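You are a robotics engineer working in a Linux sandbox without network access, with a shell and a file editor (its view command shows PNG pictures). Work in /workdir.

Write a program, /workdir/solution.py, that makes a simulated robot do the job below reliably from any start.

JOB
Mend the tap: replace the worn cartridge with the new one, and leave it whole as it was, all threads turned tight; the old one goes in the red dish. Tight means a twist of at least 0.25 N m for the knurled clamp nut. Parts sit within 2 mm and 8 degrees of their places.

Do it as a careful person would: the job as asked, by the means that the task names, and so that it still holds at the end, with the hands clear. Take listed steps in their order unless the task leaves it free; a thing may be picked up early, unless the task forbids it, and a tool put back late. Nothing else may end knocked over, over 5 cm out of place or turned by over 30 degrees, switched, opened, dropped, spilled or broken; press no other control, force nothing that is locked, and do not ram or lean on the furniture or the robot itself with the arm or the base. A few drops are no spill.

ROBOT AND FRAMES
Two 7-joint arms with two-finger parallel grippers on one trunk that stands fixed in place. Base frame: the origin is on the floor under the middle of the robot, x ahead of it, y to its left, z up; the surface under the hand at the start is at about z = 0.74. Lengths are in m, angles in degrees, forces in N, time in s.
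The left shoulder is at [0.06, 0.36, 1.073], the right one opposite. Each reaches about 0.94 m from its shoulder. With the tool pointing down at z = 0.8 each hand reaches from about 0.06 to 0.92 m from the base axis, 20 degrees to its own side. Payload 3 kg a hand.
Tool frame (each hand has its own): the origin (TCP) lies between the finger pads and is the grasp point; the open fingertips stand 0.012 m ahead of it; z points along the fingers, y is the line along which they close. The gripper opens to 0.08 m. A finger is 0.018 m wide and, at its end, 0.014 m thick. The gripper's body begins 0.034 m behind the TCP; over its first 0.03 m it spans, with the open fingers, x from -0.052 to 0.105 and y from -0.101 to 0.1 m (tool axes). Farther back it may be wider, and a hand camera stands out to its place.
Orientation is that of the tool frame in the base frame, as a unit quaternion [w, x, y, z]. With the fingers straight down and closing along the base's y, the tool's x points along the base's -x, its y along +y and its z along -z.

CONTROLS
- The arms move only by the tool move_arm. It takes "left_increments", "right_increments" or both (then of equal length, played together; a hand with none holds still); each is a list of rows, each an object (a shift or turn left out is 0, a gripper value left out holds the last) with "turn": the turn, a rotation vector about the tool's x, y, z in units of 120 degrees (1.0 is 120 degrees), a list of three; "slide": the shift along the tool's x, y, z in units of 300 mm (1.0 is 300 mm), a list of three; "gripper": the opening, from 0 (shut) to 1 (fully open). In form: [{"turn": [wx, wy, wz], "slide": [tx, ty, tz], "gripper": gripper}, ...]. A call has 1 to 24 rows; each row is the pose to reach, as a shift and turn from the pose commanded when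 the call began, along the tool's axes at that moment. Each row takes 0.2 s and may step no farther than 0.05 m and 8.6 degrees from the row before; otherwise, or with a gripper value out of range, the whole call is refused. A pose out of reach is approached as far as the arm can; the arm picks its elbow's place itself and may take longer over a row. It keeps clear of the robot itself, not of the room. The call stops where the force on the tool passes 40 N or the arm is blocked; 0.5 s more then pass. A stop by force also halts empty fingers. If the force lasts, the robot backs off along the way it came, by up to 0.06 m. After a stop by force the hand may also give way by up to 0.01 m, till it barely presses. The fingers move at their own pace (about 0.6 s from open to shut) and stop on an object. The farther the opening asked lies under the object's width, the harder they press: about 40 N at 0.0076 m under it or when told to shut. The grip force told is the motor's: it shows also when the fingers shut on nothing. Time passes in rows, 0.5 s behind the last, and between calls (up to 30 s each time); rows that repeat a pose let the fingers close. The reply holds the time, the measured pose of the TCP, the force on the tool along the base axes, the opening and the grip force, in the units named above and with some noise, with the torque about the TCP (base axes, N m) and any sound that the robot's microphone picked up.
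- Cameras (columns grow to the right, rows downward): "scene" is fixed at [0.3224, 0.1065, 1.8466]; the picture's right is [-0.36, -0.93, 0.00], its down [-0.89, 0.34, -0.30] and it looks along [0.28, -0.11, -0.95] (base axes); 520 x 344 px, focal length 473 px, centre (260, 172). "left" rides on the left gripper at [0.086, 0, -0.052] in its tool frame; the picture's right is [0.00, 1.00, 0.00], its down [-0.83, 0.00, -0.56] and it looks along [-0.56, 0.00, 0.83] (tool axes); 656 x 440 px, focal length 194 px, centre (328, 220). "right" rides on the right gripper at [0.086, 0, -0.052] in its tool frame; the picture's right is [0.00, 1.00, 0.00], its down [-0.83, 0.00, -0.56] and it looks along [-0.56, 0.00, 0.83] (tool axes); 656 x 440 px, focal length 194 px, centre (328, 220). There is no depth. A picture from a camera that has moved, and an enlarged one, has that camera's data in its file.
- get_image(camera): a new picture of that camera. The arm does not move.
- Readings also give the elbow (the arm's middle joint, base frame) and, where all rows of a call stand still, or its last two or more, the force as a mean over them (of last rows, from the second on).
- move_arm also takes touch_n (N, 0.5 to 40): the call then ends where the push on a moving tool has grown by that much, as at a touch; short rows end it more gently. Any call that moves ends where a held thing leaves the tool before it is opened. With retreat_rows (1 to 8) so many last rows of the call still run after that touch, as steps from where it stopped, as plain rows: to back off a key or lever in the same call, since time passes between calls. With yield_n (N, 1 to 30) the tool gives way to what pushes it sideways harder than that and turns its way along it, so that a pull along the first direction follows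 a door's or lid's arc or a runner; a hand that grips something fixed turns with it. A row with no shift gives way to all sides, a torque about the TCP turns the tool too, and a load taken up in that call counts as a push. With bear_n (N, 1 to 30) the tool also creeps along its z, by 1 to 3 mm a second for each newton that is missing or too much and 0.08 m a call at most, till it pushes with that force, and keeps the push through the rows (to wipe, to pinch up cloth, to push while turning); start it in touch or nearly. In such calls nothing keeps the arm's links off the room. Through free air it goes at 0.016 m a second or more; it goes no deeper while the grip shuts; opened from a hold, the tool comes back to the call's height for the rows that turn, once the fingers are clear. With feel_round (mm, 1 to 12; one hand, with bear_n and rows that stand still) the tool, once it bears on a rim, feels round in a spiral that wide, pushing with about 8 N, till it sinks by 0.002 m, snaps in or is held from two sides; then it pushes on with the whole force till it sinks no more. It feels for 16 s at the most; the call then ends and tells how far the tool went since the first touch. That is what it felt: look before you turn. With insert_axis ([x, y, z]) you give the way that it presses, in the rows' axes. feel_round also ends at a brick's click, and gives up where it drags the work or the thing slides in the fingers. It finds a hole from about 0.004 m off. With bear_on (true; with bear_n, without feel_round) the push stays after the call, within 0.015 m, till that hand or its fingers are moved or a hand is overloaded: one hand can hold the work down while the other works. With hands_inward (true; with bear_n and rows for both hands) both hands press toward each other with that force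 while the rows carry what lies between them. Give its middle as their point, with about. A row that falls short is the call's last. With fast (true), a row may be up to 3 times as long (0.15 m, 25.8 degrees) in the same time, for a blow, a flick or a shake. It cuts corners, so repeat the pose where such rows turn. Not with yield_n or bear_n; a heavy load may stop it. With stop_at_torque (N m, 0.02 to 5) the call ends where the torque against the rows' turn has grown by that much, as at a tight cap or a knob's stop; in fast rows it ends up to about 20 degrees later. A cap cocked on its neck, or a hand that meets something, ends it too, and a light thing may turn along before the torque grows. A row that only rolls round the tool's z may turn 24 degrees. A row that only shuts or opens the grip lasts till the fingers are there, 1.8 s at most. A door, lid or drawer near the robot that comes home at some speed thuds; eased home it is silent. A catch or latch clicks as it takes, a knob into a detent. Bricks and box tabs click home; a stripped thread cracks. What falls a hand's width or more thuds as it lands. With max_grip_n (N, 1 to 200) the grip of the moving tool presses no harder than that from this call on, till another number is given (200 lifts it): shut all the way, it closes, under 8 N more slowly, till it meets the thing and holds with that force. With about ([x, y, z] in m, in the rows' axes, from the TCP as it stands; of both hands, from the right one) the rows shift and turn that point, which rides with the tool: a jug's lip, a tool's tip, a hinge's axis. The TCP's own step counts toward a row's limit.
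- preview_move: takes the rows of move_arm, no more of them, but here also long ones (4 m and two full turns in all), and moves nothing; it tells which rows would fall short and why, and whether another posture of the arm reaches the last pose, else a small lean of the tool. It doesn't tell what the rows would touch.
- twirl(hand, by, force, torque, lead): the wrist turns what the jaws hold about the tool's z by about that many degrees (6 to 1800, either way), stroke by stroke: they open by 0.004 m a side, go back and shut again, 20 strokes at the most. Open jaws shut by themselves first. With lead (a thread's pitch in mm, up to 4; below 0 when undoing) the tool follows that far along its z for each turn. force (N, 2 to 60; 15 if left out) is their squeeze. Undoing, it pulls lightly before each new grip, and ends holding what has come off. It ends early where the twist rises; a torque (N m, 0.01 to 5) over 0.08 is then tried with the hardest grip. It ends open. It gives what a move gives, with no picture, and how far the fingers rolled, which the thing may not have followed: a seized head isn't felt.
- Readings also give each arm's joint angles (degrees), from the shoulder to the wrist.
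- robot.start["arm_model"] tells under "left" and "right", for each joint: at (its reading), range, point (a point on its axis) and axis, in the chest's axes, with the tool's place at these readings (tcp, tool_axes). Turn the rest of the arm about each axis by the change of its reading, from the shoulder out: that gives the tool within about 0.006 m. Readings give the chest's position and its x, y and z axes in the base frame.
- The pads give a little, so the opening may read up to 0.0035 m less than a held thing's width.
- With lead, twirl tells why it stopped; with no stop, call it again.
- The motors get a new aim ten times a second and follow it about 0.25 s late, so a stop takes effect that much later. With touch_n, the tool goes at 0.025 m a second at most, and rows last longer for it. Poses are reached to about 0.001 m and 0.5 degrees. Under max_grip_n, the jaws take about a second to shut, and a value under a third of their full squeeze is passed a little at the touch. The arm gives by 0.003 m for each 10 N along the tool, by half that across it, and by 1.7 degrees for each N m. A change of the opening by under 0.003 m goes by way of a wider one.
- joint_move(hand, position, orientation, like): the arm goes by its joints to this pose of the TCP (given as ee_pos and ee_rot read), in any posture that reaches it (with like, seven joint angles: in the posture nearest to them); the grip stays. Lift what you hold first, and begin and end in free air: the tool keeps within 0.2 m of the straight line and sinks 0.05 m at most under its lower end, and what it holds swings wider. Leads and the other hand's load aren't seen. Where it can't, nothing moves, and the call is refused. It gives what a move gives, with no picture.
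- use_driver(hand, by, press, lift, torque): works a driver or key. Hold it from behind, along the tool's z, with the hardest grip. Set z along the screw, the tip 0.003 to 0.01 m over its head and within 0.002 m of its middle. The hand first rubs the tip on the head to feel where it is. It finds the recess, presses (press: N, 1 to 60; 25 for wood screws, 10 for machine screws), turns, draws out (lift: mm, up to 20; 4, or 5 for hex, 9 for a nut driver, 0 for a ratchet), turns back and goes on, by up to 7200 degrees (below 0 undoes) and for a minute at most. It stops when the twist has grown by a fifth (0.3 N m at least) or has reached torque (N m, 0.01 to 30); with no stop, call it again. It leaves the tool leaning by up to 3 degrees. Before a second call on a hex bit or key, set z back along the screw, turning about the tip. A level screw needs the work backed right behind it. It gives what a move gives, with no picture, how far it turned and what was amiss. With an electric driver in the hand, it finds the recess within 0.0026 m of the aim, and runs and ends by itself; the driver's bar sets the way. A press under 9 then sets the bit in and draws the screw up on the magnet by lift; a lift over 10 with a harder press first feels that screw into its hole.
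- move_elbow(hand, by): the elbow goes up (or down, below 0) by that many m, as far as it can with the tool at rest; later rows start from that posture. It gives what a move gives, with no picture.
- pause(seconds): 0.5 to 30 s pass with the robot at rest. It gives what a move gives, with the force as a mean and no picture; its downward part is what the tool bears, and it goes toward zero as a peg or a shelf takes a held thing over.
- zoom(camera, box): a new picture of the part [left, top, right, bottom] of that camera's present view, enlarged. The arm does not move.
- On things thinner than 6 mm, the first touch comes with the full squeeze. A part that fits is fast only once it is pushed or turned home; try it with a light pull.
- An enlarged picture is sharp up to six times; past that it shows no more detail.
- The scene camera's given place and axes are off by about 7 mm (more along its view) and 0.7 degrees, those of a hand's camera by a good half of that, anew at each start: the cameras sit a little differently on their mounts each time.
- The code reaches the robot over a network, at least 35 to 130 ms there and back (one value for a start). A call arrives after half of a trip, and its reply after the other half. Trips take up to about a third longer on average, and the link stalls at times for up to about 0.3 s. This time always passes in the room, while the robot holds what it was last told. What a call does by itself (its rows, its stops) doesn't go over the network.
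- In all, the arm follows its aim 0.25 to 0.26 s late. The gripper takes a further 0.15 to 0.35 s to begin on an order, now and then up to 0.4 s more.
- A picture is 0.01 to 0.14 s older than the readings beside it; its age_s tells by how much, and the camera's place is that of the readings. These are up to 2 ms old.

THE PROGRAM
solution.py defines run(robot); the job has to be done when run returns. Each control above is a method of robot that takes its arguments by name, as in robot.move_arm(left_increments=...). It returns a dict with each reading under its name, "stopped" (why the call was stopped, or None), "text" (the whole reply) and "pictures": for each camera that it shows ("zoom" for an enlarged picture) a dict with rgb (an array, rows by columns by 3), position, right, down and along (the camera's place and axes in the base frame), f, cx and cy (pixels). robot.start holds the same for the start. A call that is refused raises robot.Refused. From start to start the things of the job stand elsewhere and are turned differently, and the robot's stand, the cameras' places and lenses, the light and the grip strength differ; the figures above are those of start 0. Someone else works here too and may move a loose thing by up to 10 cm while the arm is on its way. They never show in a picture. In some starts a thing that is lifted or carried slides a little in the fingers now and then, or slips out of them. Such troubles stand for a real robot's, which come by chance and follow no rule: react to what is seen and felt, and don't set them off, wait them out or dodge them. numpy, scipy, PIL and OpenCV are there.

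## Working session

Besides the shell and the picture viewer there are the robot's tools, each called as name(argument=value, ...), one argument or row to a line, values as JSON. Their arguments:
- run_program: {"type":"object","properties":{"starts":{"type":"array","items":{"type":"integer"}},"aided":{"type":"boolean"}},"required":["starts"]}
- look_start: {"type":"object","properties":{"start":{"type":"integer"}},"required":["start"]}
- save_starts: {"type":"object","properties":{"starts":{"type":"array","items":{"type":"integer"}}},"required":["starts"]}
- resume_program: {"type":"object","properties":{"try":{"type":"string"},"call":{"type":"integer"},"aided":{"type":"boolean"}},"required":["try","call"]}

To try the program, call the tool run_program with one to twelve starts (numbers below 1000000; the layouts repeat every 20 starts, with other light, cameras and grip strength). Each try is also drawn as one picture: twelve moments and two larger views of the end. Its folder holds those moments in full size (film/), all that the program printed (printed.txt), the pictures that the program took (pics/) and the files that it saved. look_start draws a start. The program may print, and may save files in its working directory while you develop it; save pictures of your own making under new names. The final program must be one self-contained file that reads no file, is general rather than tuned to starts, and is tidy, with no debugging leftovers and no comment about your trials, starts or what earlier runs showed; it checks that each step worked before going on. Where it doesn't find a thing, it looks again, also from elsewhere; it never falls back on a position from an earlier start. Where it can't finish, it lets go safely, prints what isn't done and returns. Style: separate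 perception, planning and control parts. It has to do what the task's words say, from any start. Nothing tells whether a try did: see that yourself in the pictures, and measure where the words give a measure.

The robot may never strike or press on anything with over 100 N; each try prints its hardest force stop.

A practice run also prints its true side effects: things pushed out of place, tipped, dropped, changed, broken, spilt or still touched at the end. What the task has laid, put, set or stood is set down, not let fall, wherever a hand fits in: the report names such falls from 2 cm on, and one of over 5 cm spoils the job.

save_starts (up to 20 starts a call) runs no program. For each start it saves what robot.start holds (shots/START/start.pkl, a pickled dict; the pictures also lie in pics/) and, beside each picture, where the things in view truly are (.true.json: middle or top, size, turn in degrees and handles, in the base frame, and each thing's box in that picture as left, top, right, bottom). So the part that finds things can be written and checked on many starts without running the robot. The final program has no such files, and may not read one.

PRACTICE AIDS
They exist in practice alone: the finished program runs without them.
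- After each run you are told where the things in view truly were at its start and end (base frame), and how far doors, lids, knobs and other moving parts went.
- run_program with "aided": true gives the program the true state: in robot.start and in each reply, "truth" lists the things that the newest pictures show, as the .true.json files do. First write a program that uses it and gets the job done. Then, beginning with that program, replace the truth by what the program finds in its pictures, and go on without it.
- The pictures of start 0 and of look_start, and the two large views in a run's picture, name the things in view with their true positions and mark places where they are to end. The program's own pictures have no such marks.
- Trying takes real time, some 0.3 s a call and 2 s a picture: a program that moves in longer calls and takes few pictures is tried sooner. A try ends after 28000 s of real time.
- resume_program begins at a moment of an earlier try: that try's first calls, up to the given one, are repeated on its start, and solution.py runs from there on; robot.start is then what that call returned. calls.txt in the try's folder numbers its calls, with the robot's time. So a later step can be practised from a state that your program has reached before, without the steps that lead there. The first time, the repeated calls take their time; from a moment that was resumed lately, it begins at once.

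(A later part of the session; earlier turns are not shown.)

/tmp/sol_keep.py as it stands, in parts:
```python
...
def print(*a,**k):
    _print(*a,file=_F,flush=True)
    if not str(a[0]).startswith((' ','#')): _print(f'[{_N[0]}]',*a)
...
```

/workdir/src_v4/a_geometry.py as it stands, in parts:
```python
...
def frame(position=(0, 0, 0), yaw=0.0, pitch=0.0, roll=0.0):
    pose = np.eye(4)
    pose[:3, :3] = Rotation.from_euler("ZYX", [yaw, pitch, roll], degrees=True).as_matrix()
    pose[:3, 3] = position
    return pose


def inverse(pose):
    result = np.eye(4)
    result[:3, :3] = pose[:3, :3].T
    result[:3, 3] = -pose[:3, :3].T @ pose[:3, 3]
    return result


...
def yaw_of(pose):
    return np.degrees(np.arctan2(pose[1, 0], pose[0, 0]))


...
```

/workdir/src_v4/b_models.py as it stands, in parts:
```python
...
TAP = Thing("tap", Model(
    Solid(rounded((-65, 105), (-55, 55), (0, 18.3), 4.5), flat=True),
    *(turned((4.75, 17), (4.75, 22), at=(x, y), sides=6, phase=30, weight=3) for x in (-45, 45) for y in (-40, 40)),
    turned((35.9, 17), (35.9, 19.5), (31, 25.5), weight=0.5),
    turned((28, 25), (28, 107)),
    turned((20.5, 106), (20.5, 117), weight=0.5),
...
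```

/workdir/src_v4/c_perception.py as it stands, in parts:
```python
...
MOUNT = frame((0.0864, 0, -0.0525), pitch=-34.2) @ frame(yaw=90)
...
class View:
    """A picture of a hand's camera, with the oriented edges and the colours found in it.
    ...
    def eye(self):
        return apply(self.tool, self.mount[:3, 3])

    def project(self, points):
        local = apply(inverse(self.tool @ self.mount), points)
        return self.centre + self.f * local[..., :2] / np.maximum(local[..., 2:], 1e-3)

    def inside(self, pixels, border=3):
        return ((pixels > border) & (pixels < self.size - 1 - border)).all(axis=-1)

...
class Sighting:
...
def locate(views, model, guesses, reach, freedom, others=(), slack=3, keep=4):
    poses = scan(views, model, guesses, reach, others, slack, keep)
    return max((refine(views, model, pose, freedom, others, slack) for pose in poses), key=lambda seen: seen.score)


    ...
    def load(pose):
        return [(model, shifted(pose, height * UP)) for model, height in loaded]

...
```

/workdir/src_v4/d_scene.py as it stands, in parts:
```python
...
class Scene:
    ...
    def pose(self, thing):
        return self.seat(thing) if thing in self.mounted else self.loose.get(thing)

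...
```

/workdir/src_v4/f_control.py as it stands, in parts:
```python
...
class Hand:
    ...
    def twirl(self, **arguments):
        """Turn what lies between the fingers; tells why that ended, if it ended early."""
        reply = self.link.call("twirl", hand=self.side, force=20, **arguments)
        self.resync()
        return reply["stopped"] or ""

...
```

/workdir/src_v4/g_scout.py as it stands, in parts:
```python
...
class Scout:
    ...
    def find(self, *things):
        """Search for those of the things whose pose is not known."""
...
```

run_program(
  starts=[1000,1001,1002,1003,1004,1005,1006,1007,1008,1009],
)

```text
start 1000: the program ran to its end; ended at 608 s after 223 calls; force stops 0; side effects: none; picture: runs/048_start1000/film.png
truly, at the start (base frame, m): mixer tap middle [0.615, -0.073, 0.798], turned -109.0 degrees; new cartridge middle [0.509, 0.344, 0.777], turned -99.0 degrees; chrome dome cover middle [0.624, -0.047, 0.859], turned -109.0 degrees; tap lever middle [0.613, -0.079, 0.892], turned -109.0 degrees; mixer scrap top [0.663, -0.288, 0.744], turned -88.0 degrees; red dish middle [0.663, -0.288, 0.751], turned -88.0 degrees; grey parts tray middle [0.655, 0.256, 0.746], turned -90.0 degrees
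truly, at the end (base frame, m): mixer tap middle [0.615, -0.073, 0.798], turned -109.0 degrees; new cartridge middle [0.624, -0.047, 0.856], turned -110.0 degrees; chrome dome cover middle [0.625, -0.047, 0.859], turned -119.0 degrees; tap lever middle [0.613, -0.079, 0.892], turned -110.0 degrees; worn cartridge middle [0.664, -0.288, 0.78], turned -120.0 degrees; mixer scrap top [0.663, -0.288, 0.744], turned -88.0 degrees
The tap is mended.

start 1001: the program ran to its end; ended at 730 s after 274 calls; force stops 0; side effects: none; picture: runs/048_start1001/film.png
truly, at the start (base frame, m): mixer tap middle [0.534, -0.141, 0.798], turned -49.0 degrees; new cartridge middle [0.532, 0.33, 0.777], turned -6.0 degrees; chrome dome cover middle [0.516, -0.121, 0.859], turned -49.0 degrees; tap lever middle [0.538, -0.146, 0.892], turned -49.0 degrees; mixer scrap top [0.5, -0.39, 0.744], turned -62.0 degrees; red dish middle [0.5, -0.39, 0.751], turned -62.0 degrees; grey parts tray middle [0.454, 0.117, 0.746], turned -78.0 degrees; tap leaflet middle [0.799, -0.163, 0.873], turned -77.0 degrees
truly, at the end (base frame, m): mixer tap middle [0.534, -0.141, 0.798], turned -49.0 degrees; new cartridge middle [0.516, -0.121, 0.856], turned -49.0 degrees; chrome dome cover middle [0.516, -0.12, 0.859], turned -57.0 degrees; tap lever middle [0.538, -0.146, 0.892], turned -48.0 degrees; worn cartridge middle [0.5, -0.391, 0.78], turned -140.0 degrees; mixer scrap top [0.5, -0.39, 0.744], turned -62.0 degrees
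Trying to fit the clamp nut: the clamp nut is not where it was.
The tap is mended.

start 1002: the program ran to its end; ended at 677 s after 231 calls; force stops 0; side effects: none; picture: runs/048_start1002/film.png
truly, at the start (base frame, m): mixer tap middle [0.71, -0.006, 0.798], turned -58.0 degrees; new cartridge middle [0.667, 0.37, 0.78], turned -98.0 degrees; chrome dome cover middle [0.696, 0.017, 0.859], turned -58.0 degrees; tap lever middle [0.714, -0.012, 0.892], turned -58.0 degrees; mixer scrap top [0.64, -0.243, 0.744], turned -116.0 degrees; red dish middle [0.64, -0.243, 0.751], turned -116.0 degrees
truly, at the end (base frame, m): mixer tap middle [0.7, 0.008, 0.798], turned -58.0 degrees; new cartridge middle [0.685, 0.031, 0.856], turned -58.0 degrees; chrome dome cover middle [0.686, 0.031, 0.859], turned -82.0 degrees; tap lever middle [0.704, 0.002, 0.892], turned -58.0 degrees; worn cartridge middle [0.641, -0.243, 0.78], turned -120.0 degrees; mixer scrap top [0.64, -0.243, 0.744], turned -116.0 degrees
The tap is mended.

start 1003: the program ran to its end; ended at 660 s after 228 calls; force stops 0; side effects: none; picture: runs/048_start1003/film.png
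truly, at the start (base frame, m): mixer tap middle [0.604, -0.036, 0.798], turned -130.0 degrees; new cartridge middle [0.566, 0.241, 0.78], turned 132.0 degrees; chrome dome cover middle [0.622, -0.014, 0.859], turned -130.0 degrees; tap lever middle [0.6, -0.041, 0.892], turned -130.0 degrees; mixer scrap top [0.542, -0.284, 0.744], turned -114.0 degrees; grey parts tray middle [0.578, 0.251, 0.746], turned -65.0 degrees; red dish middle [0.542, -0.284, 0.751], turned -114.0 degrees
truly, at the end (base frame, m): mixer tap middle [0.601, -0.037, 0.798], turned -136.0 degrees; new cartridge middle [0.621, -0.018, 0.856], turned 44.0 degrees; chrome dome cover middle [0.621, -0.018, 0.859], turned -124.0 degrees; tap lever middle [0.596, -0.042, 0.892], turned -137.0 degrees; worn cartridge middle [0.541, -0.283, 0.78], turned -120.0 degrees; mixer scrap top [0.542, -0.284, 0.744], turned -114.0 degrees
The tap is mended.

start 1004: the program ran to its end; ended at 618 s after 234 calls; force stops 0; side effects: none; picture: runs/048_start1004/film.png
truly, at the start (base frame, m): mixer tap middle [0.574, -0.135, 0.798], turned -108.0 degrees; new cartridge middle [0.649, 0.149, 0.78], turned 89.0 degrees; chrome dome cover middle [0.583, -0.108, 0.859], turned -108.0 degrees; tap lever middle [0.572, -0.141, 0.892], turned -108.0 degrees; mixer scrap top [0.617, -0.324, 0.744], turned -98.0 degrees; red dish middle [0.617, -0.324, 0.751], turned -98.0 degrees
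truly, at the end (base frame, m): mixer tap middle [0.574, -0.134, 0.798], turned -108.0 degrees; new cartridge middle [0.583, -0.108, 0.856], turned 72.0 degrees; chrome dome cover middle [0.583, -0.108, 0.859], turned -108.0 degrees; tap lever middle [0.572, -0.141, 0.892], turned -108.0 degrees; worn cartridge middle [0.617, -0.325, 0.78], turned -120.0 degrees; mixer scrap top [0.617, -0.324, 0.744], turned -98.0 degrees
The tap is mended.

start 1005: the program ran to its end; ended at 675 s after 240 calls; force stops 0; side effects: none; picture: runs/048_start1005/film.png
truly, at the start (base frame, m): mixer tap middle [0.464, -0.035, 0.798], turned -42.0 degrees; new cartridge middle [0.47, 0.428, 0.777], turned -142.0 degrees; chrome dome cover middle [0.443, -0.017, 0.859], turned -42.0 degrees; tap lever middle [0.469, -0.04, 0.892], turned -42.0 degrees; mixer scrap top [0.484, -0.217, 0.744], turned -94.0 degrees; red dish middle [0.484, -0.217, 0.751], turned -94.0 degrees; grey parts tray middle [0.502, 0.237, 0.746], turned -65.0 degrees; tap leaflet middle [0.799, -0.006, 0.873], turned -85.0 degrees
truly, at the end (base frame, m): mixer tap middle [0.463, -0.035, 0.798], turned -41.0 degrees; new cartridge middle [0.443, -0.018, 0.856], turned 138.0 degrees; chrome dome cover middle [0.443, -0.017, 0.859], turned -49.0 degrees; tap lever middle [0.468, -0.04, 0.892], turned -42.0 degrees; worn cartridge middle [0.484, -0.217, 0.78], turned -120.0 degrees; mixer scrap top [0.484, -0.217, 0.744], turned -94.0 degrees
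The tap is mended.

start 1006: the program ran to its end; ended at 638 s after 243 calls; force stops 0; side effects: none; picture: runs/048_start1006/film.png
truly, at the start (base frame, m): mixer tap middle [0.606, -0.14, 0.798], turned -90.0 degrees; new cartridge middle [0.727, 0.149, 0.78], turned 143.0 degrees; chrome dome cover middle [0.606, -0.112, 0.859], turned -90.0 degrees; tap lever middle [0.606, -0.146, 0.892], turned -90.0 degrees; mixer scrap top [0.729, -0.359, 0.744], turned -97.0 degrees; grey parts tray middle [0.659, 0.109, 0.746], turned -107.0 degrees; red dish middle [0.729, -0.359, 0.751], turned -97.0 degrees
truly, at the end (base frame, m): mixer tap middle [0.606, -0.14, 0.798], turned -90.0 degrees; new cartridge middle [0.606, -0.112, 0.856], turned 90.0 degrees; chrome dome cover middle [0.606, -0.112, 0.859], turned -83.0 degrees; tap lever middle [0.606, -0.146, 0.892], turned -90.0 degrees; worn cartridge middle [0.729, -0.36, 0.78], turned -140.0 degrees; mixer scrap top [0.729, -0.359, 0.744], turned -97.0 degrees
The tap is mended.

start 1007: the program ran to its end; ended at 573 s after 206 calls; force stops 0; side effects: none; picture: runs/048_start1007/film.png
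truly, at the start (base frame, m): mixer tap middle [0.575, -0.013, 0.798], turned -62.0 degrees; new cartridge middle [0.514, 0.362, 0.777], turned -127.0 degrees; chrome dome cover middle [0.562, 0.012, 0.859], turned -62.0 degrees; tap lever middle [0.578, -0.019, 0.892], turned -62.0 degrees; mixer scrap top [0.674, -0.251, 0.744], turned -60.0 degrees; red dish middle [0.674, -0.251, 0.751], turned -60.0 degrees
truly, at the end (base frame, m): mixer tap middle [0.574, -0.012, 0.798], turned -63.0 degrees; new cartridge middle [0.562, 0.012, 0.856], turned -63.0 degrees; chrome dome cover middle [0.562, 0.012, 0.859], turned -82.0 degrees; tap lever middle [0.577, -0.018, 0.892], turned -63.0 degrees; worn cartridge middle [0.675, -0.251, 0.78], turned -120.0 degrees; mixer scrap top [0.674, -0.251, 0.744], turned -60.0 degrees
The tap is mended.

start 1008: the program ran to its end; ended at 820 s after 318 calls; force stops 0; side effects: none; picture: runs/048_start1008/film.png
truly, at the start (base frame, m): mixer tap middle [0.597, -0.148, 0.798], turned -132.0 degrees; new cartridge middle [0.741, 0.005, 0.777], turned 69.0 degrees; chrome dome cover middle [0.615, -0.127, 0.859], turned -132.0 degrees; tap lever middle [0.592, -0.153, 0.892], turned -132.0 degrees; mixer scrap top [0.575, -0.341, 0.744], turned -81.0 degrees; red dish middle [0.575, -0.341, 0.751], turned -81.0 degrees; grey parts tray middle [0.629, 0.194, 0.746], turned -125.0 degrees
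truly, at the end (base frame, m): mixer tap middle [0.597, -0.148, 0.798], turned -133.0 degrees; new cartridge middle [0.615, -0.128, 0.856], turned -133.0 degrees; chrome dome cover middle [0.616, -0.128, 0.859], turned -164.0 degrees; tap lever middle [0.592, -0.153, 0.892], turned -133.0 degrees; worn cartridge middle [0.575, -0.341, 0.78], turned -139.0 degrees; mixer scrap top [0.575, -0.341, 0.744], turned -81.0 degrees
Trying to fit the new cartridge: it does not go onto its seat.
Trying to fit the lever: the lever slipped out of the fingers.
The tap is mended.

start 1009: the program ran to its end; ended at 630 s after 220 calls; force stops 0; side effects: none; picture: runs/048_start1009/film.png
truly, at the start (base frame, m): mixer tap middle [0.672, -0.099, 0.798], turned -97.0 degrees; new cartridge middle [0.651, 0.265, 0.78], turned -104.0 degrees; chrome dome cover middle [0.675, -0.072, 0.859], turned -97.0 degrees; tap lever middle [0.671, -0.106, 0.892], turned -97.0 degrees; mixer scrap top [0.573, -0.304, 0.744], turned -78.0 degrees; grey parts tray middle [0.636, 0.223, 0.746], turned -94.0 degrees
truly, at the end (base frame, m): mixer tap middle [0.671, -0.099, 0.798], turned -97.0 degrees; new cartridge middle [0.675, -0.071, 0.856], turned -97.0 degrees; chrome dome cover middle [0.675, -0.072, 0.859], turned -93.0 degrees; tap lever middle [0.67, -0.105, 0.892], turned -98.0 degrees; worn cartridge middle [0.573, -0.304, 0.78], turned -121.0 degrees; mixer scrap top [0.573, -0.304, 0.744], turned -78.0 degrees
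The tap is mended.
```

```bash
cd /workdir; cp solution.py dev/clean_048.py; ls runs/048_start1003 runs/048_start1003/film; head -c 1500 runs/048_start1003/calls.txt; grep -n -i "twirl" runs/048_start1003/calls.txt | cut -c1-260; grep -n -i "twirl" runs/048_start1002/calls.txt | cut -c1-260
```

```text
runs/048_start1003:
calls.txt
film
film.png
pics
printed.txt
solution.py

runs/048_start1003/film:
00_0s.png
01_23s.png
02_52s.png
03_74s.png
04_98s.png
05_116s.png
06_146s.png
07_261s.png
08_327s.png
09_387s.png
10_564s.png
11_660s.png
1 2.4 s move_arm
2 4.0 s move_arm
3 4.0 s get_image
4 6.4 s move_arm
5 8.8 s move_arm
6 8.9 s get_image
7 9.1 s get_image
8 9.2 s zoom
9 10.9 s zoom
10 15.1 s move_arm
11 15.1 s zoom
12 18.3 s move_arm
13 19.6 s joint_move
14 19.7 s zoom
15 23.3 s move_arm
16 23.4 s zoom
17 26.4 s move_arm
18 27.5 s joint_move
19 27.6 s zoom
20 30.8 s move_arm
21 30.9 s zoom
22 38.5 s move_arm
23 41.5 s move_arm
24 45.9 s move_arm
25 48.6 s move_arm
26 48.7 s zoom
27 51.9 s move_arm
28 52.0 s zoom
29 55.4 s move_arm
30 55.4 s zoom
31 58.4 s move_arm
32 58.5 s zoom
33 61.5 s move_arm
34 61.6 s zoom
35 67.8 s move_arm
36 69.2 s joint_move
37 69.3 s get_image
38 71.7 s move_arm
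39 74.0 s move_arm
40 74.1 s get_image
41 74.3 s get_image
42 74.7 s zoom
43 77.6 s move_arm
44 80.0 s move_arm
45 80.0 s get_image
46 80.4 s zoom
47 83.5 s move_arm
48 85.9 s move_arm
49 86.0 s get_image
50 86.4 s zoom
51 90.9 s move_arm
52 92.2 s joint_move
53 92.3 s zoom
54 94.9 s move_arm
55 97.7 s move_arm
56 98.9 s move_arm
57 101.3 s move_arm
58 102.9 s move_arm
59 107.0 s move_arm
60 109.2 s move_arm
61 109.2 s zoom
62 112.3 s move_arm
63 114.4 s move_arm
64 115.6 s move_arm
65 118.0 s move_arm
66 118.0 s zoom
67 122.1 s move_arm
68 122.2 s zoom
69 125.2 s move_arm
70 128.0 s move_arm
71 129.2 s move_arm
72 132.8 s move_arm
73 134.4 s move_arm
74 137.4 s move_arm
75 139.6 s move_arm
76 139.6 s zoom
77 142.5 s move_arm
78 144.6 s move_arm
79 145.8 s move_arm
80 148.2 s move_arm
81 148.3 s zoom
82 151.1 s move_arm
886:86 227.1 s twirl
87:87 261.1 s twirl
159:159 456.4 s twirl
161:161 502.9 s twirl
163:163 535.7 s twirl
86:86 236.2 s twirl
87:87 269.5 s twirl
170:170 511.9 s twirl
172:172 544.5 s twirl
```

View /workdir/runs/048_start1003/film.png

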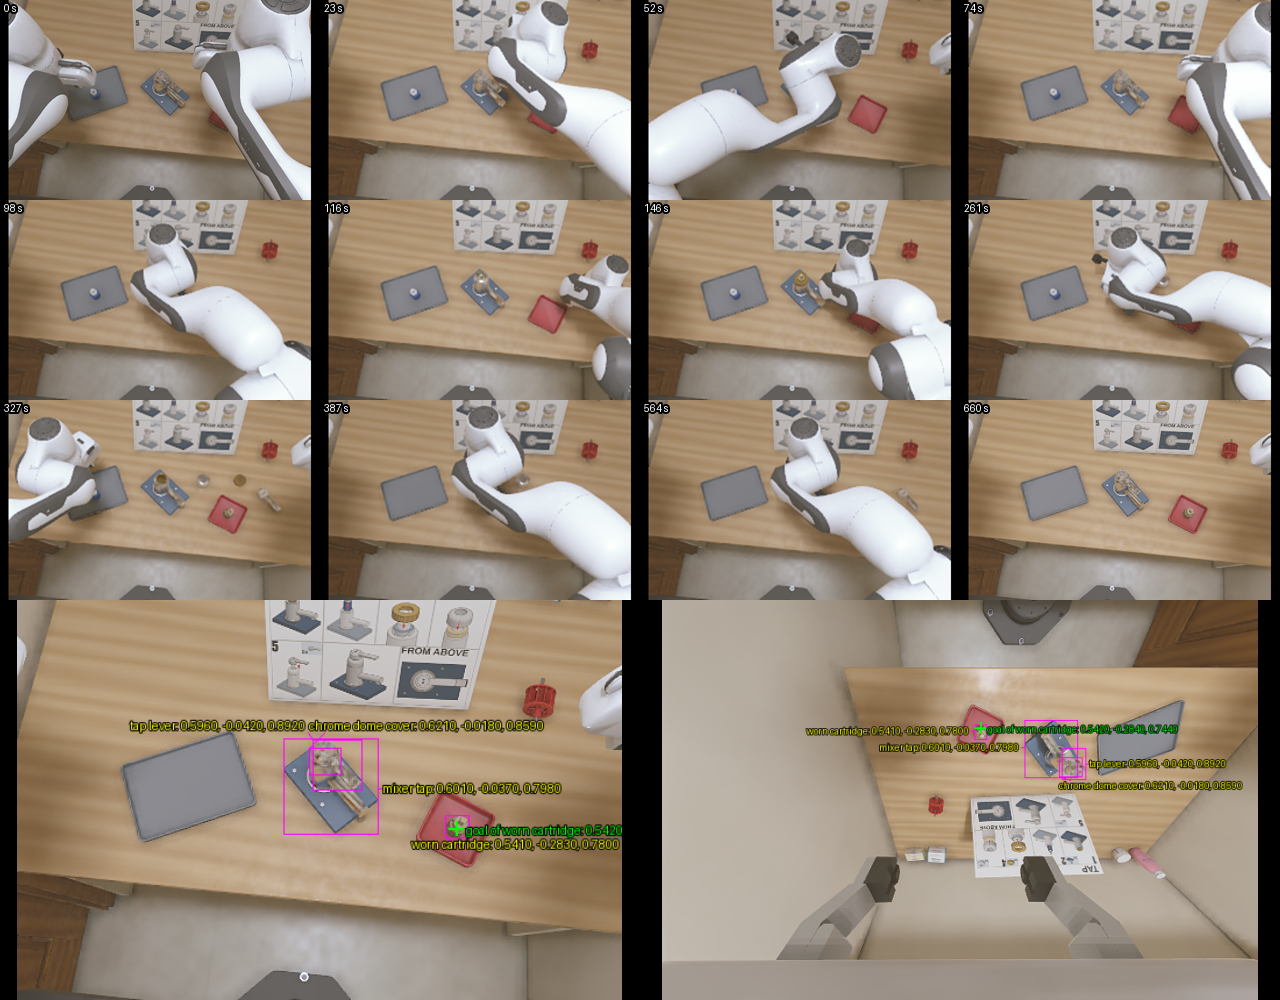

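```bash
cd /workdir; cat dev/mkresume.py; cat dev/p2.py | head -30; sed -n 150,170p runs/048_start1003/calls.txt
```

```text
# mkresume.py RUN CALL "step name start" [lost part]  -> dev/resume.py
from base import *
import base64,zlib
D=loadn(sys.argv[1]); c=int(sys.argv[2]); L=[e for e in D['log'] if e['call']<=c]; e=L[-1]
mounts={s:[x for x in L if x['side']==s][-1]['mount'] for s in SIDES}
arm=pickle.load(open(sorted(glob.glob('/workdir/shots/*/start.pkl'))[0],'rb'))['arm_model']
st=dict(loose=e['loose'],mounted=e['mounted'],height=e['height'],top=D['top'],bare=D['bare'],clutter=D['clutter'].astype(np.float32),mounts=mounts,arm=arm)
blob=base64.b64encode(zlib.compress(pickle.dumps(st))).decode()
open('/workdir/dev/resume.py','w').write(f'''
import base64 as _b, zlib as _z
_ST=_pk.loads(_z.decompress(_b.b64decode("{blob}")))
_steps=Job.steps
def _s(self):
    T={{t.name:t for t in _NAMES}}; S=self.scene
    S.loose={{T[k]:v for k,v in _ST['loose'].items()}}; S.mounted=[T[k] for k in _ST['mounted']]
    S.height,S.top,S.bare,S.clutter=_ST['height'],_ST['top'],_ST['bare'],_ST['clutter'].astype(float)
    d=S.top.sum(axis=0); S.walls=CELLS[0,d>d.max()/2,1][[0,-1]]
    for s,h in self.hands.items(): h.mount=_ST['mounts'][s]
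    for n in {sys.argv[4:]!r}: S.lost[T[n]]=min(self.hands.values(),key=lambda h:h.pose[2,3]).pose[:3,3]; S.forget(T[n])
    return list(itertools.dropwhile(lambda x: not x[0].startswith({sys.argv[3]!r}),_steps(self)))
Job.steps=_s
_run2=run
def run(robot):
    robot.start['arm_model']=_ST['arm']; robot.start['pictures']={{s:robot.get_image(camera=s)['pictures'][s] for s in SIDES}}
    _run2(robot)
''')
print(e['call'],list(e['loose']),e['mounted'],len(blob))

def _s(self):
    list(_s0(self)); h=self.hands['left']; h.resync(); self.unscrew(h); _print('off',h.pose[:3,3],h.width)
    return []
_s0=Job.steps; Job.steps=_s
150 386.7 s move_arm
151 387.9 s joint_move
152 388.0 s zoom
153 390.7 s move_arm
154 390.7 s zoom
155 395.3 s move_arm
156 396.5 s move_arm
157 398.1 s move_arm
158 399.5 s move_arm
159 456.4 s twirl
160 459.9 s move_arm
161 502.9 s twirl
162 506.7 s move_arm
163 535.7 s twirl
164 535.8 s zoom
165 538.1 s move_arm
166 539.4 s joint_move
167 542.5 s move_arm
168 542.6 s zoom
169 545.3 s move_arm
170 547.5 s move_arm
```

```bash
cd /workdir; cat > solution.py <<'E'
def run(robot):
    def tap():
        r=robot.get_image(camera='right')
        print([(t['name'],t['yaw'],t['centre']) for t in r.get('truth') or [] if t['name'] in ('mixer tap','knurled clamp nut')])
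    tap()
    for tq in (0.36,0.36):
        r=robot.twirl(hand='right',force=20,by=360,lead=2,torque=tq)
        t=r['text']; print(t[t.find('fingers rolled'):], r['right_ft_torque'], r['right_ee_pos'], r['right_grasp_force'])
        tap()
E
```

```text
(no output)
```

resume_program(
  try="048_start1003",
  call=160,
  aided=true,
)

```text
start 1003: the program ran to its end; ended at 558 s after 5 calls; force stops 0; side effects: none; picture: runs/049_start1003/film.png
truly, at the start (base frame, m): mixer tap middle [0.604, -0.036, 0.798], turned -130.0 degrees; new cartridge middle [0.566, 0.241, 0.78], turned 132.0 degrees; chrome dome cover middle [0.622, -0.014, 0.859], turned -130.0 degrees; tap lever middle [0.6, -0.041, 0.892], turned -130.0 degrees; mixer scrap top [0.542, -0.284, 0.744], turned -114.0 degrees; grey parts tray middle [0.578, 0.251, 0.746], turned -65.0 degrees; red dish middle [0.542, -0.284, 0.751], turned -114.0 degrees
truly, at the end (base frame, m): mixer tap middle [0.603, -0.036, 0.798], turned -132.0 degrees; new cartridge middle [0.622, -0.015, 0.856], turned 48.0 degrees; chrome dome cover middle [0.67, -0.18, 0.752], turned -141.0 degrees; knurled clamp nut middle [0.622, -0.015, 0.855], turned -146.0 degrees; tap lever middle [0.613, -0.442, 0.758], turned -140.0 degrees; mixer scrap top [0.542, -0.284, 0.744], turned -114.0 degrees; tap leaflet middle [0.888, -0.091, 0.873], turned -87.0 degrees; grey parts tray middle [0.578, 0.251, 0.746], turned -65.0 degrees; red dish middle [0.542, -0.284, 0.751], turned -114.0 degrees
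[('mixer tap', -130.0, [0.604, -0.036, 0.798]), ('knurled clamp nut', 152.0, [0.622, -0.014, 0.857])]
fingers rolled: 276.0
strokes: 4
stopped: the twist at the wrist rose to the torque asked for [-0.02, -0.01, 0.01] [0.6215, -0.0146, 0.8612] 0.1
[('mixer tap', -130.0, [0.604, -0.036, 0.798]), ('knurled clamp nut', -141.0, [0.622, -0.015, 0.855])]
fingers rolled: 230.0
strokes: 9
stopped: the twist at the wrist rose to the torque asked for [-0.03, 0.01, -0.03] [0.621, -0.0147, 0.8615] 0.0
[('mixer tap', -132.0, [0.603, -0.036, 0.798]), ('knurled clamp nut', -146.0, [0.622, -0.015, 0.855])]
```

```bash
cd /workdir; cp dev/clean_048.py solution.py; for d in runs/048*; do echo $d $(grep twirl $d/calls.txt | awk '{printf "%s ", $1}'); done; ls runs/048_start1002/film; ls runs/048_start1002/pics | tr '\n' ' '; cat runs/048_start1002/pics/$(ls runs/048_start1002/pics | grep json | sed -n 20p)
```

```text
runs/048_start1000 87 88 157 159
runs/048_start1001 87 88 209 211
runs/048_start1002 86 87 170 172
runs/048_start1003 86 87 159 161 163
runs/048_start1004 93 94 169 171
runs/048_start1005 109 110 183 185
runs/048_start1006 106 107 179 181
runs/048_start1007 86 87 158 160
runs/048_start1008 116 117 228 230
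runs/048_start1009 88 89 159 161
00_0s.png
01_23s.png
02_53s.png
03_76s.png
04_102s.png
05_125s.png
06_158s.png
07_285s.png
08_356s.png
09_435s.png
10_605s.png
11_677s.png
000_left.json 000_left.png 000_right.json 000_right.png 000_scene.json 000_scene.png 003_left.json 003_left.png 007_right.json 007_right.png 008_right.json 008_right.png 009_zoom.json 009_zoom.png 012_zoom.json 012_zoom.png 015_zoom.json 015_zoom.png 019_zoom.json 019_zoom.png 021_zoom.json 021_zoom.png 024_zoom.json 024_zoom.png 032_zoom.json 032_zoom.png 035_zoom.json 035_zoom.png 037_zoom.json 037_zoom.png 041_zoom.json 041_zoom.png 043_zoom.json 043_zoom.png 046_left.json 046_left.png 050_right.json 050_right.png 051_right.json 051_right.png 052_zoom.json 052_zoom.png 056_left.json 056_left.png 057_zoom.json 057_zoom.png 061_right.json 061_right.png 062_zoom.json 062_zoom.png 066_zoom.json 066_zoom.png 076_zoom.json 076_zoom.png 082_zoom.json 082_zoom.png 085_zoom.json 085_zoom.png 095_zoom.json 095_zoom.png 101_zoom.json 101_zoom.png 103_zoom.json 103_zoom.png 118_zoom.json 118_zoom.png 123_zoom.json 123_zoom.png 127_zoom.json 127_zoom.png 136_zoom.json 136_zoom.png 139_zoom.json 139_zoom.png 144_zoom.json 144_zoom.png 145_zoom.json 145_zoom.png 149_zoom.json 149_zoom.png 151_zoom.json 151_zoom.png 159_zoom.json 159_zoom.png 161_zoom.json 161_zoom.png 163_zoom.json 163_zoom.png 169_zoom.json 169_zoom.png 172_zoom.json 172_zoom.png 174_zoom.json 174_zoom.png 182_zoom.json 182_zoom.png 184_zoom.json 184_zoom.png 191_zoom.json 191_zoom.png 194_zoom.json 194_zoom.png 196_zoom.json 196_zoom.png 206_zoom.json 206_zoom.png 211_zoom.json 211_zoom.png 213_zoom.json 213_zoom.png 221_zoom.json 221_zoom.png 223_zoom.json 223_zoom.png 228_zoom.json 228_zoom.png 231_zoom.json 231_zoom.png 235_zoom.json 235_zoom.png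 239_zoom.json 239_zoom.png 240_zoom.json 240_zoom.png 243_zoom.json 243_zoom.png 246_zoom.json 246_zoom.png 253_zoom.json 253_zoom.png 255_zoom.json 255_zoom.png 260_zoom.json 260_zoom.png 266_zoom.json 266_zoom.png 267_zoom.json 267_zoom.png {"position": [0.4329, -0.2494, 1.203], "right": [-0.0013, 1.0, -0.0031], "down": [0.828, 0.0028, 0.5607], "along": [0.5607, -0.0018, -0.828], "f": 193.5, "cx": 328.0, "cy": 220.0, "age_s": 0.115}
```

View /workdir/runs/048_start1002/film.png

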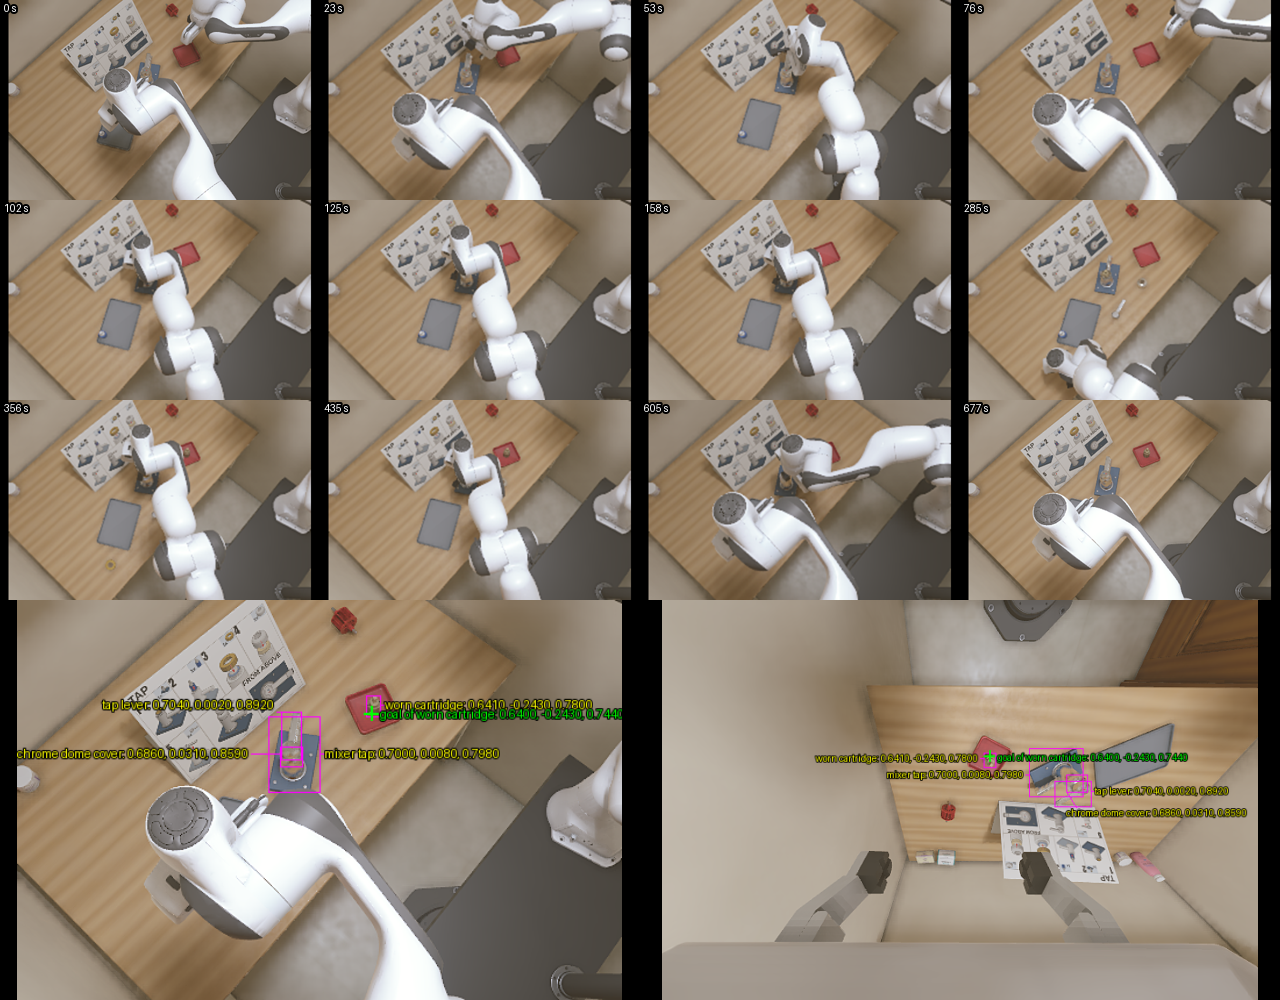

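```bash
cd /workdir; cat > dev/t34.py <<'E'
import sys,glob,json
sys.path.insert(0,'/workdir/dev')
import importlib.util
spec=importlib.util.spec_from_file_location('S','/workdir/dev/clean_048.py'); S=importlib.util.module_from_spec(spec); sys.modules['S']=S; spec.loader.exec_module(S)
from S import *
from PIL import Image
d=sys.argv[1]; x,y,yaw=map(float,sys.argv[2:5])
g=frame((x,y,0.74),yaw)
for f in sorted(glob.glob(d+'/pics/*zoom.json')):
    j=json.load(open(f)); j['rgb']=np.array(Image.open(f[:-4]+'png').convert('RGB'))
    cam=np.eye(4); cam[:3,:3]=np.array([j['right'],j['down'],j['along']]).T; cam[:3,3]=j['position']
    v=View(j,cam@inverse(MOUNT),MOUNT,[])
    if not v.inside(v.project(g[:3,3]+[0,0,0.05])): continue
    s=locate([v],TAP.model,[g],(0.025,0.025,0),(0.01,0.01,0,0,0,3))
    print(f[-13:-10],round(s.score,2),((s.pose[:3,3]-g[:3,3])*1000).round(0)[:2],round(yaw_of(s.pose)),np.round(j['position'],2))
E
python dev/t34.py runs/048_start1002 0.696 0.017 -58 | tail -42; grep -n zoom runs/048_start1002/calls.txt | awk '{printf "%s(%s) ", $1,$2}' | sed 's/[0-9]*://g'
```

```text
009 0.34 [ 2. -6.] -59 [ 0.43 -0.25  1.2 ]
012 0.24 [ 0. -3.] -58 [0.67 0.07 1.06]
015 0.24 [ 1. -2.] -59 [ 0.59 -0.04  1.09]
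019 0.28 [2. 4.] -59 [ 0.7  -0.15  1.03]
021 0.26 [-2.  5.] -58 [ 0.81 -0.03  1.06]
024 0.23 [-2.  3.] -58 [0.77 0.   1.09]
032 0.26 [ 1. -6.] -58 [ 0.74 -0.03  1.06]
035 0.29 [ 5. -4.] -58 [0.72 0.05 1.09]
037 0.31 [6. 3.] -58 [0.61 0.15 1.02]
041 0.3 [2. 7.] -58 [ 0.57 -0.03  1.06]
043 0.28 [-4.  4.] -58 [ 0.64 -0.01  1.09]
057 0.35 [1. 6.] -58 [0.44 0.25 1.2 ]
066 0.3 [5. 3.] -58 [0.65 0.09 1.02]
076 0.12 [20.  4.] -59 [0.53 0.21 0.85]
085 0.27 [6. 1.] -58 [0.67 0.1  1.02]
103 0.3 [6. 1.] -58 [0.67 0.1  1.02]
127 0.33 [-0.  5.] -59 [ 0.74 -0.05  1.02]
159 0.33 [6. 3.] -58 [0.65 0.09 1.02]
161 0.22 [6. 1.] -58 [0.65 0.09 0.98]
169 0.21 [6. 0.] -57 [0.66 0.09 0.93]
182 0.32 [7. 1.] -58 [0.67 0.1  1.02]
191 0.3 [-4. 15.] -58 [0.67 0.1  1.01]
206 0.19 [-8.  9.] -58 [0.75 0.09 0.91]
221 0.3 [-8. 17.] -59 [ 0.67 -0.05  1.02]
228 0.24 [-7. 14.] -60 [ 0.67 -0.05  0.91]
231 0.25 [-9. 16.] -59 [ 0.59 -0.03  1.08]
235 0.27 [-15.  18.] -58 [0.76 0.12 1.08]
239 0.25 [-11.  12.] -58 [0.62 0.12 1.08]
240 0.29 [-10.  12.] -58 [0.62 0.12 1.08]
253 0.31 [-4. 17.] -58 [0.64 0.1  1.02]
260 0.24 [-5. 16.] -58 [0.64 0.1  0.94]
8(10.0) 10(14.9) 13(19.5) 16(24.4) 18(27.6) 20(30.7) 26(49.6) 28(53.0) 30(56.5) 33(61.2) 35(64.4) 42(76.4) 46(82.3) 50(88.5) 53(96.5) 61(112.5) 66(121.7) 68(125.1) 76(142.9) 81(151.6) 83(154.9) 94(284.8) 99(293.5) 102(302.1) 110(318.2) 113(322.2) 118(330.9) 119(331.7) 122(339.8) 124(342.8) 131(356.1) 133(358.9) 135(360.9) 140(382.9) 143(389.3) 145(392.2) 152(406.2) 154(409.0) 160(438.7) 163(443.0) 165(445.5) 173(544.7) 178(558.3) 180(561.4) 187(574.3) 189(577.0) 194(600.0) 197(604.5) 200(610.3) 204(620.2) 205(620.4) 208(633.7) 210(636.8) 217(649.9) 219(652.9) 224(661.5) 229(672.5) 230(673.0) 
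```

```bash
cd /workdir; sed -n 128,173p runs/048_start1002/calls.txt | tr '\n' ';'; python - <<'E'
from PIL import Image
import glob
fs=[f'/workdir/runs/048_start1002/pics/{n}_zoom.png' for n in ('182','184','191','194','196','206')]
W=Image.new('RGB',(656*2,440*3))
for i,f in enumerate(fs): W.paste(Image.open(f).convert('RGB').resize((656,440)),(656*(i%2),440*(i//2)))
W.save('/workdir/pics/m.png')
E
```

```text
128 350.7 s move_arm;129 352.9 s move_arm;130 356.0 s move_arm;131 356.1 s zoom;132 358.8 s move_arm;133 358.9 s zoom;134 360.8 s move_arm;135 360.9 s zoom;136 365.3 s move_arm;137 379.5 s move_arm;138 380.7 s move_arm;139 382.8 s move_arm;140 382.9 s zoom;141 385.4 s move_arm;142 389.2 s move_arm;143 389.3 s zoom;144 392.1 s move_arm;145 392.2 s zoom;146 393.9 s move_arm;147 396.5 s move_arm;148 397.7 s move_arm;149 399.9 s move_arm;150 402.4 s move_arm;151 406.1 s move_arm;152 406.2 s zoom;153 408.9 s move_arm;154 409.0 s zoom;155 413.5 s move_arm;156 418.0 s move_arm;157 435.3 s move_arm;158 436.5 s move_arm;159 438.6 s move_arm;160 438.7 s zoom;161 441.3 s move_arm;162 442.9 s move_arm;163 443.0 s zoom;164 445.4 s move_arm;165 445.5 s zoom;166 450.2 s move_arm;167 451.4 s move_arm;168 453.5 s move_arm;169 455.5 s move_arm;170 511.9 s twirl;171 515.5 s move_arm;172 544.5 s twirl;173 544.7 s zoom;
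```

View /workdir/pics/m.png

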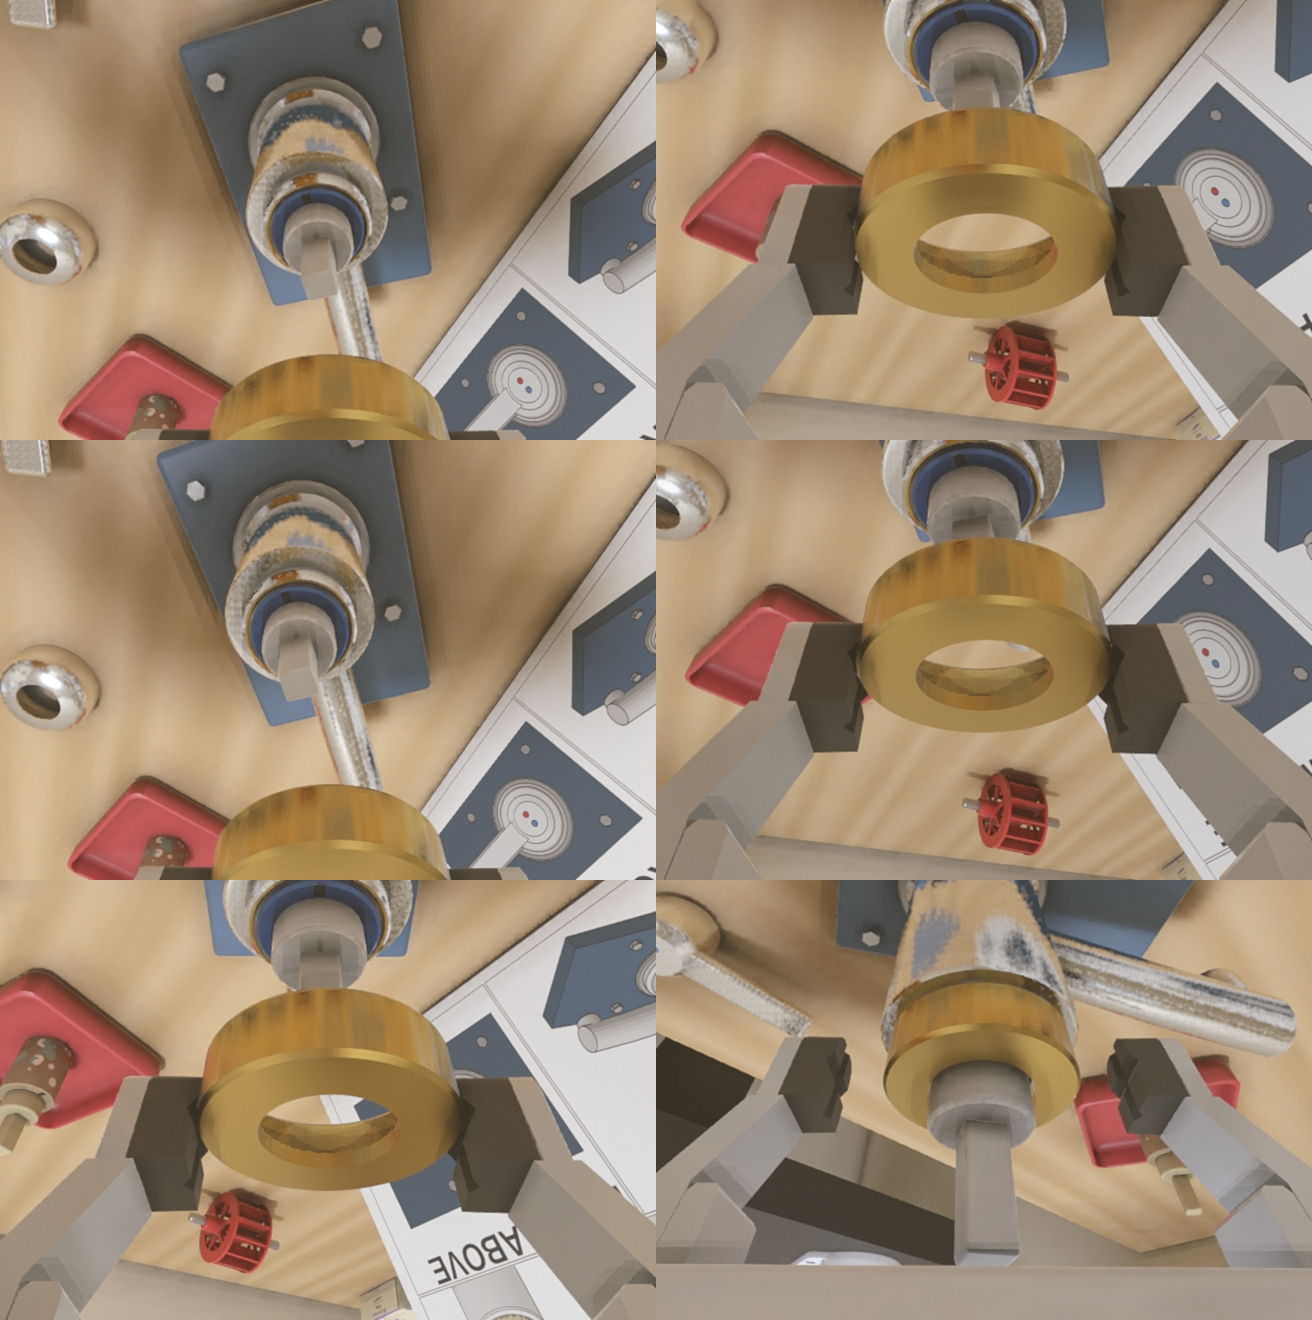

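```bash
cd /workdir; cat > solution.py <<'E'
def run(robot):
    def tap():
        r=robot.get_image(camera='left')
        print([(t['name'],t['yaw'],t['tilt'],t['centre']) for t in r.get('truth') or [] if t['name'] in ('mixer tap','knurled clamp nut')])
    s=robot.start; print(s['left_ee_pos'],s['left_wrist_force'],s['stopped'])
    tap()
    for k in range(2):
        r=robot.move_arm(left_increments=[{}]*3,bear_n=8,feel_round=3)
        t=r['text']; print(r['t'],r['stopped'],t[t.find('chest axes'):][60:], r['left_wrist_force'], r['left_ee_pos'])
        tap()
E
```

```text
(no output)
```

resume_program(
  try="048_start1002",
  call=155,
  aided=true,
)

```text
start 1002: the program ran to its end; ended at 436 s after 5 calls; force stops 0; side effects: mixer nut is still touched; picture: runs/050_start1002/film.png
truly, at the start (base frame, m): mixer tap middle [0.71, -0.006, 0.798], turned -58.0 degrees; new cartridge middle [0.667, 0.37, 0.78], turned -98.0 degrees; chrome dome cover middle [0.696, 0.017, 0.859], turned -58.0 degrees; tap lever middle [0.714, -0.012, 0.892], turned -58.0 degrees; mixer scrap top [0.64, -0.243, 0.744], turned -116.0 degrees; red dish middle [0.64, -0.243, 0.751], turned -116.0 degrees
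truly, at the end (base frame, m): mixer tap middle [0.71, -0.006, 0.798], turned -58.0 degrees; new cartridge middle [0.696, 0.018, 0.857], turned -57.0 degrees; chrome dome cover middle [0.551, -0.099, 0.752], turned -83.0 degrees; knurled clamp nut middle [0.696, 0.017, 0.861], turned -58.0 degrees; tap lever middle [0.546, 0.09, 0.758], turned -80.0 degrees; worn cartridge middle [0.641, -0.243, 0.78], turned -120.0 degrees; mixer scrap top [0.64, -0.243, 0.744], turned -116.0 degrees; tap leaflet middle [0.941, 0.021, 0.873], turned -94.0 degrees; grey parts tray middle [0.649, 0.276, 0.746], turned -63.0 degrees; red dish middle [0.64, -0.243, 0.751], turned -116.0 degrees
[0.6958, 0.0168, 0.8714] [-0.3, 0.2, -1.0] stopped in row 17 (left hand): the force on the tool changed by as much as was asked; the commanded pose now lies on the row's line, as far along as the tool got
[('mixer tap', -58.0, 0, [0.71, -0.006, 0.798]), ('knurled clamp nut', -58.0, 0, [0.696, 0.017, 0.861])]
418.2 stopped in row 3 (left hand): it sank and bears again, or is held from two sides; the commanded pose is now the measured one 0]]
stopped in row 3 (left hand): it sank and bears again, or is held from two sides; the commanded pose is now the measured one [0.5, -0.1, -0.4] [0.6958, 0.0168, 0.8714]
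[('mixer tap', -58.0, 0, [0.71, -0.006, 0.798]), ('knurled clamp nut', -58.0, 0, [0.696, 0.017, 0.861])]
435.7 None 001, 1.0]] [3.6, -1.7, 7.3] [0.6958, 0.0168, 0.8713]
[('mixer tap', -58.0, 0, [0.71, -0.006, 0.798]), ('knurled clamp nut', -58.0, 0, [0.696, 0.017, 0.861])]
```

```bash
cd /workdir; cp dev/clean_048.py solution.py; cat > dev/zm.py <<'E'
# zm.py RUNDIR calls...  -> pics/m.png (pictures of a run without log)
import sys,glob
from PIL import Image,ImageDraw
d=glob.glob('/workdir/runs/'+sys.argv[1]+'*')[0]
calls=[l.split() for l in open(d+'/calls.txt')]
z=[int(c[0]) for c in calls if c[3]=='zoom']; fs=sorted(glob.glob(d+'/pics/*zoom.png'))
assert len(z)==len(fs),(len(z),len(fs))
a,b=int(sys.argv[2]),int(sys.argv[3]); sel=[(c,f) for c,f in zip(z,fs) if a<=c<=b]
n=3; W=Image.new('RGB',(492*n,330*((len(sel)+n-1)//n)))
for i,(c,f) in enumerate(sel):
    im=Image.open(f).convert('RGB').resize((492,330)); ImageDraw.Draw(im).text((4,4),str(c),fill=(255,0,0),font_size=22); W.paste(im,(492*(i%n),330*(i//n)))
W.save('/workdir/pics/m.png')
print(' '.join(f"{c[0]}:{c[3][0]}{float(c[1])-float(p[1]):.0f}" for p,c in zip(calls,calls[1:]) if a<=int(c[0])<=b))
E
python dev/zm.py 048_start1008 150 215
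```

```text
150:m3 151:z0 152:m4 153:z0 154:m4 155:m2 156:m1 157:m2 158:m3 159:m3 160:z0 161:m3 162:z0 163:m5 164:m4 165:m6 166:m1 167:m2 168:z0 169:m3 170:z0 171:m2 172:z0 173:m3 174:m11 175:m8 176:m1 177:m3 178:m5 179:j1 180:m2 181:z0 182:m3 183:m2 184:m1 185:m2 186:z0 187:m6 188:m4 189:z0 190:m3 191:z0 192:m2 193:m3 194:m1 195:m2 196:m2 197:j1 198:m3 199:z0 200:m3 201:z0 202:m4 203:m1 204:m2 205:z0 206:m2 207:m5 208:m4 209:z0 210:m2 211:m2 212:z0 213:m2 214:m3 215:m1
```

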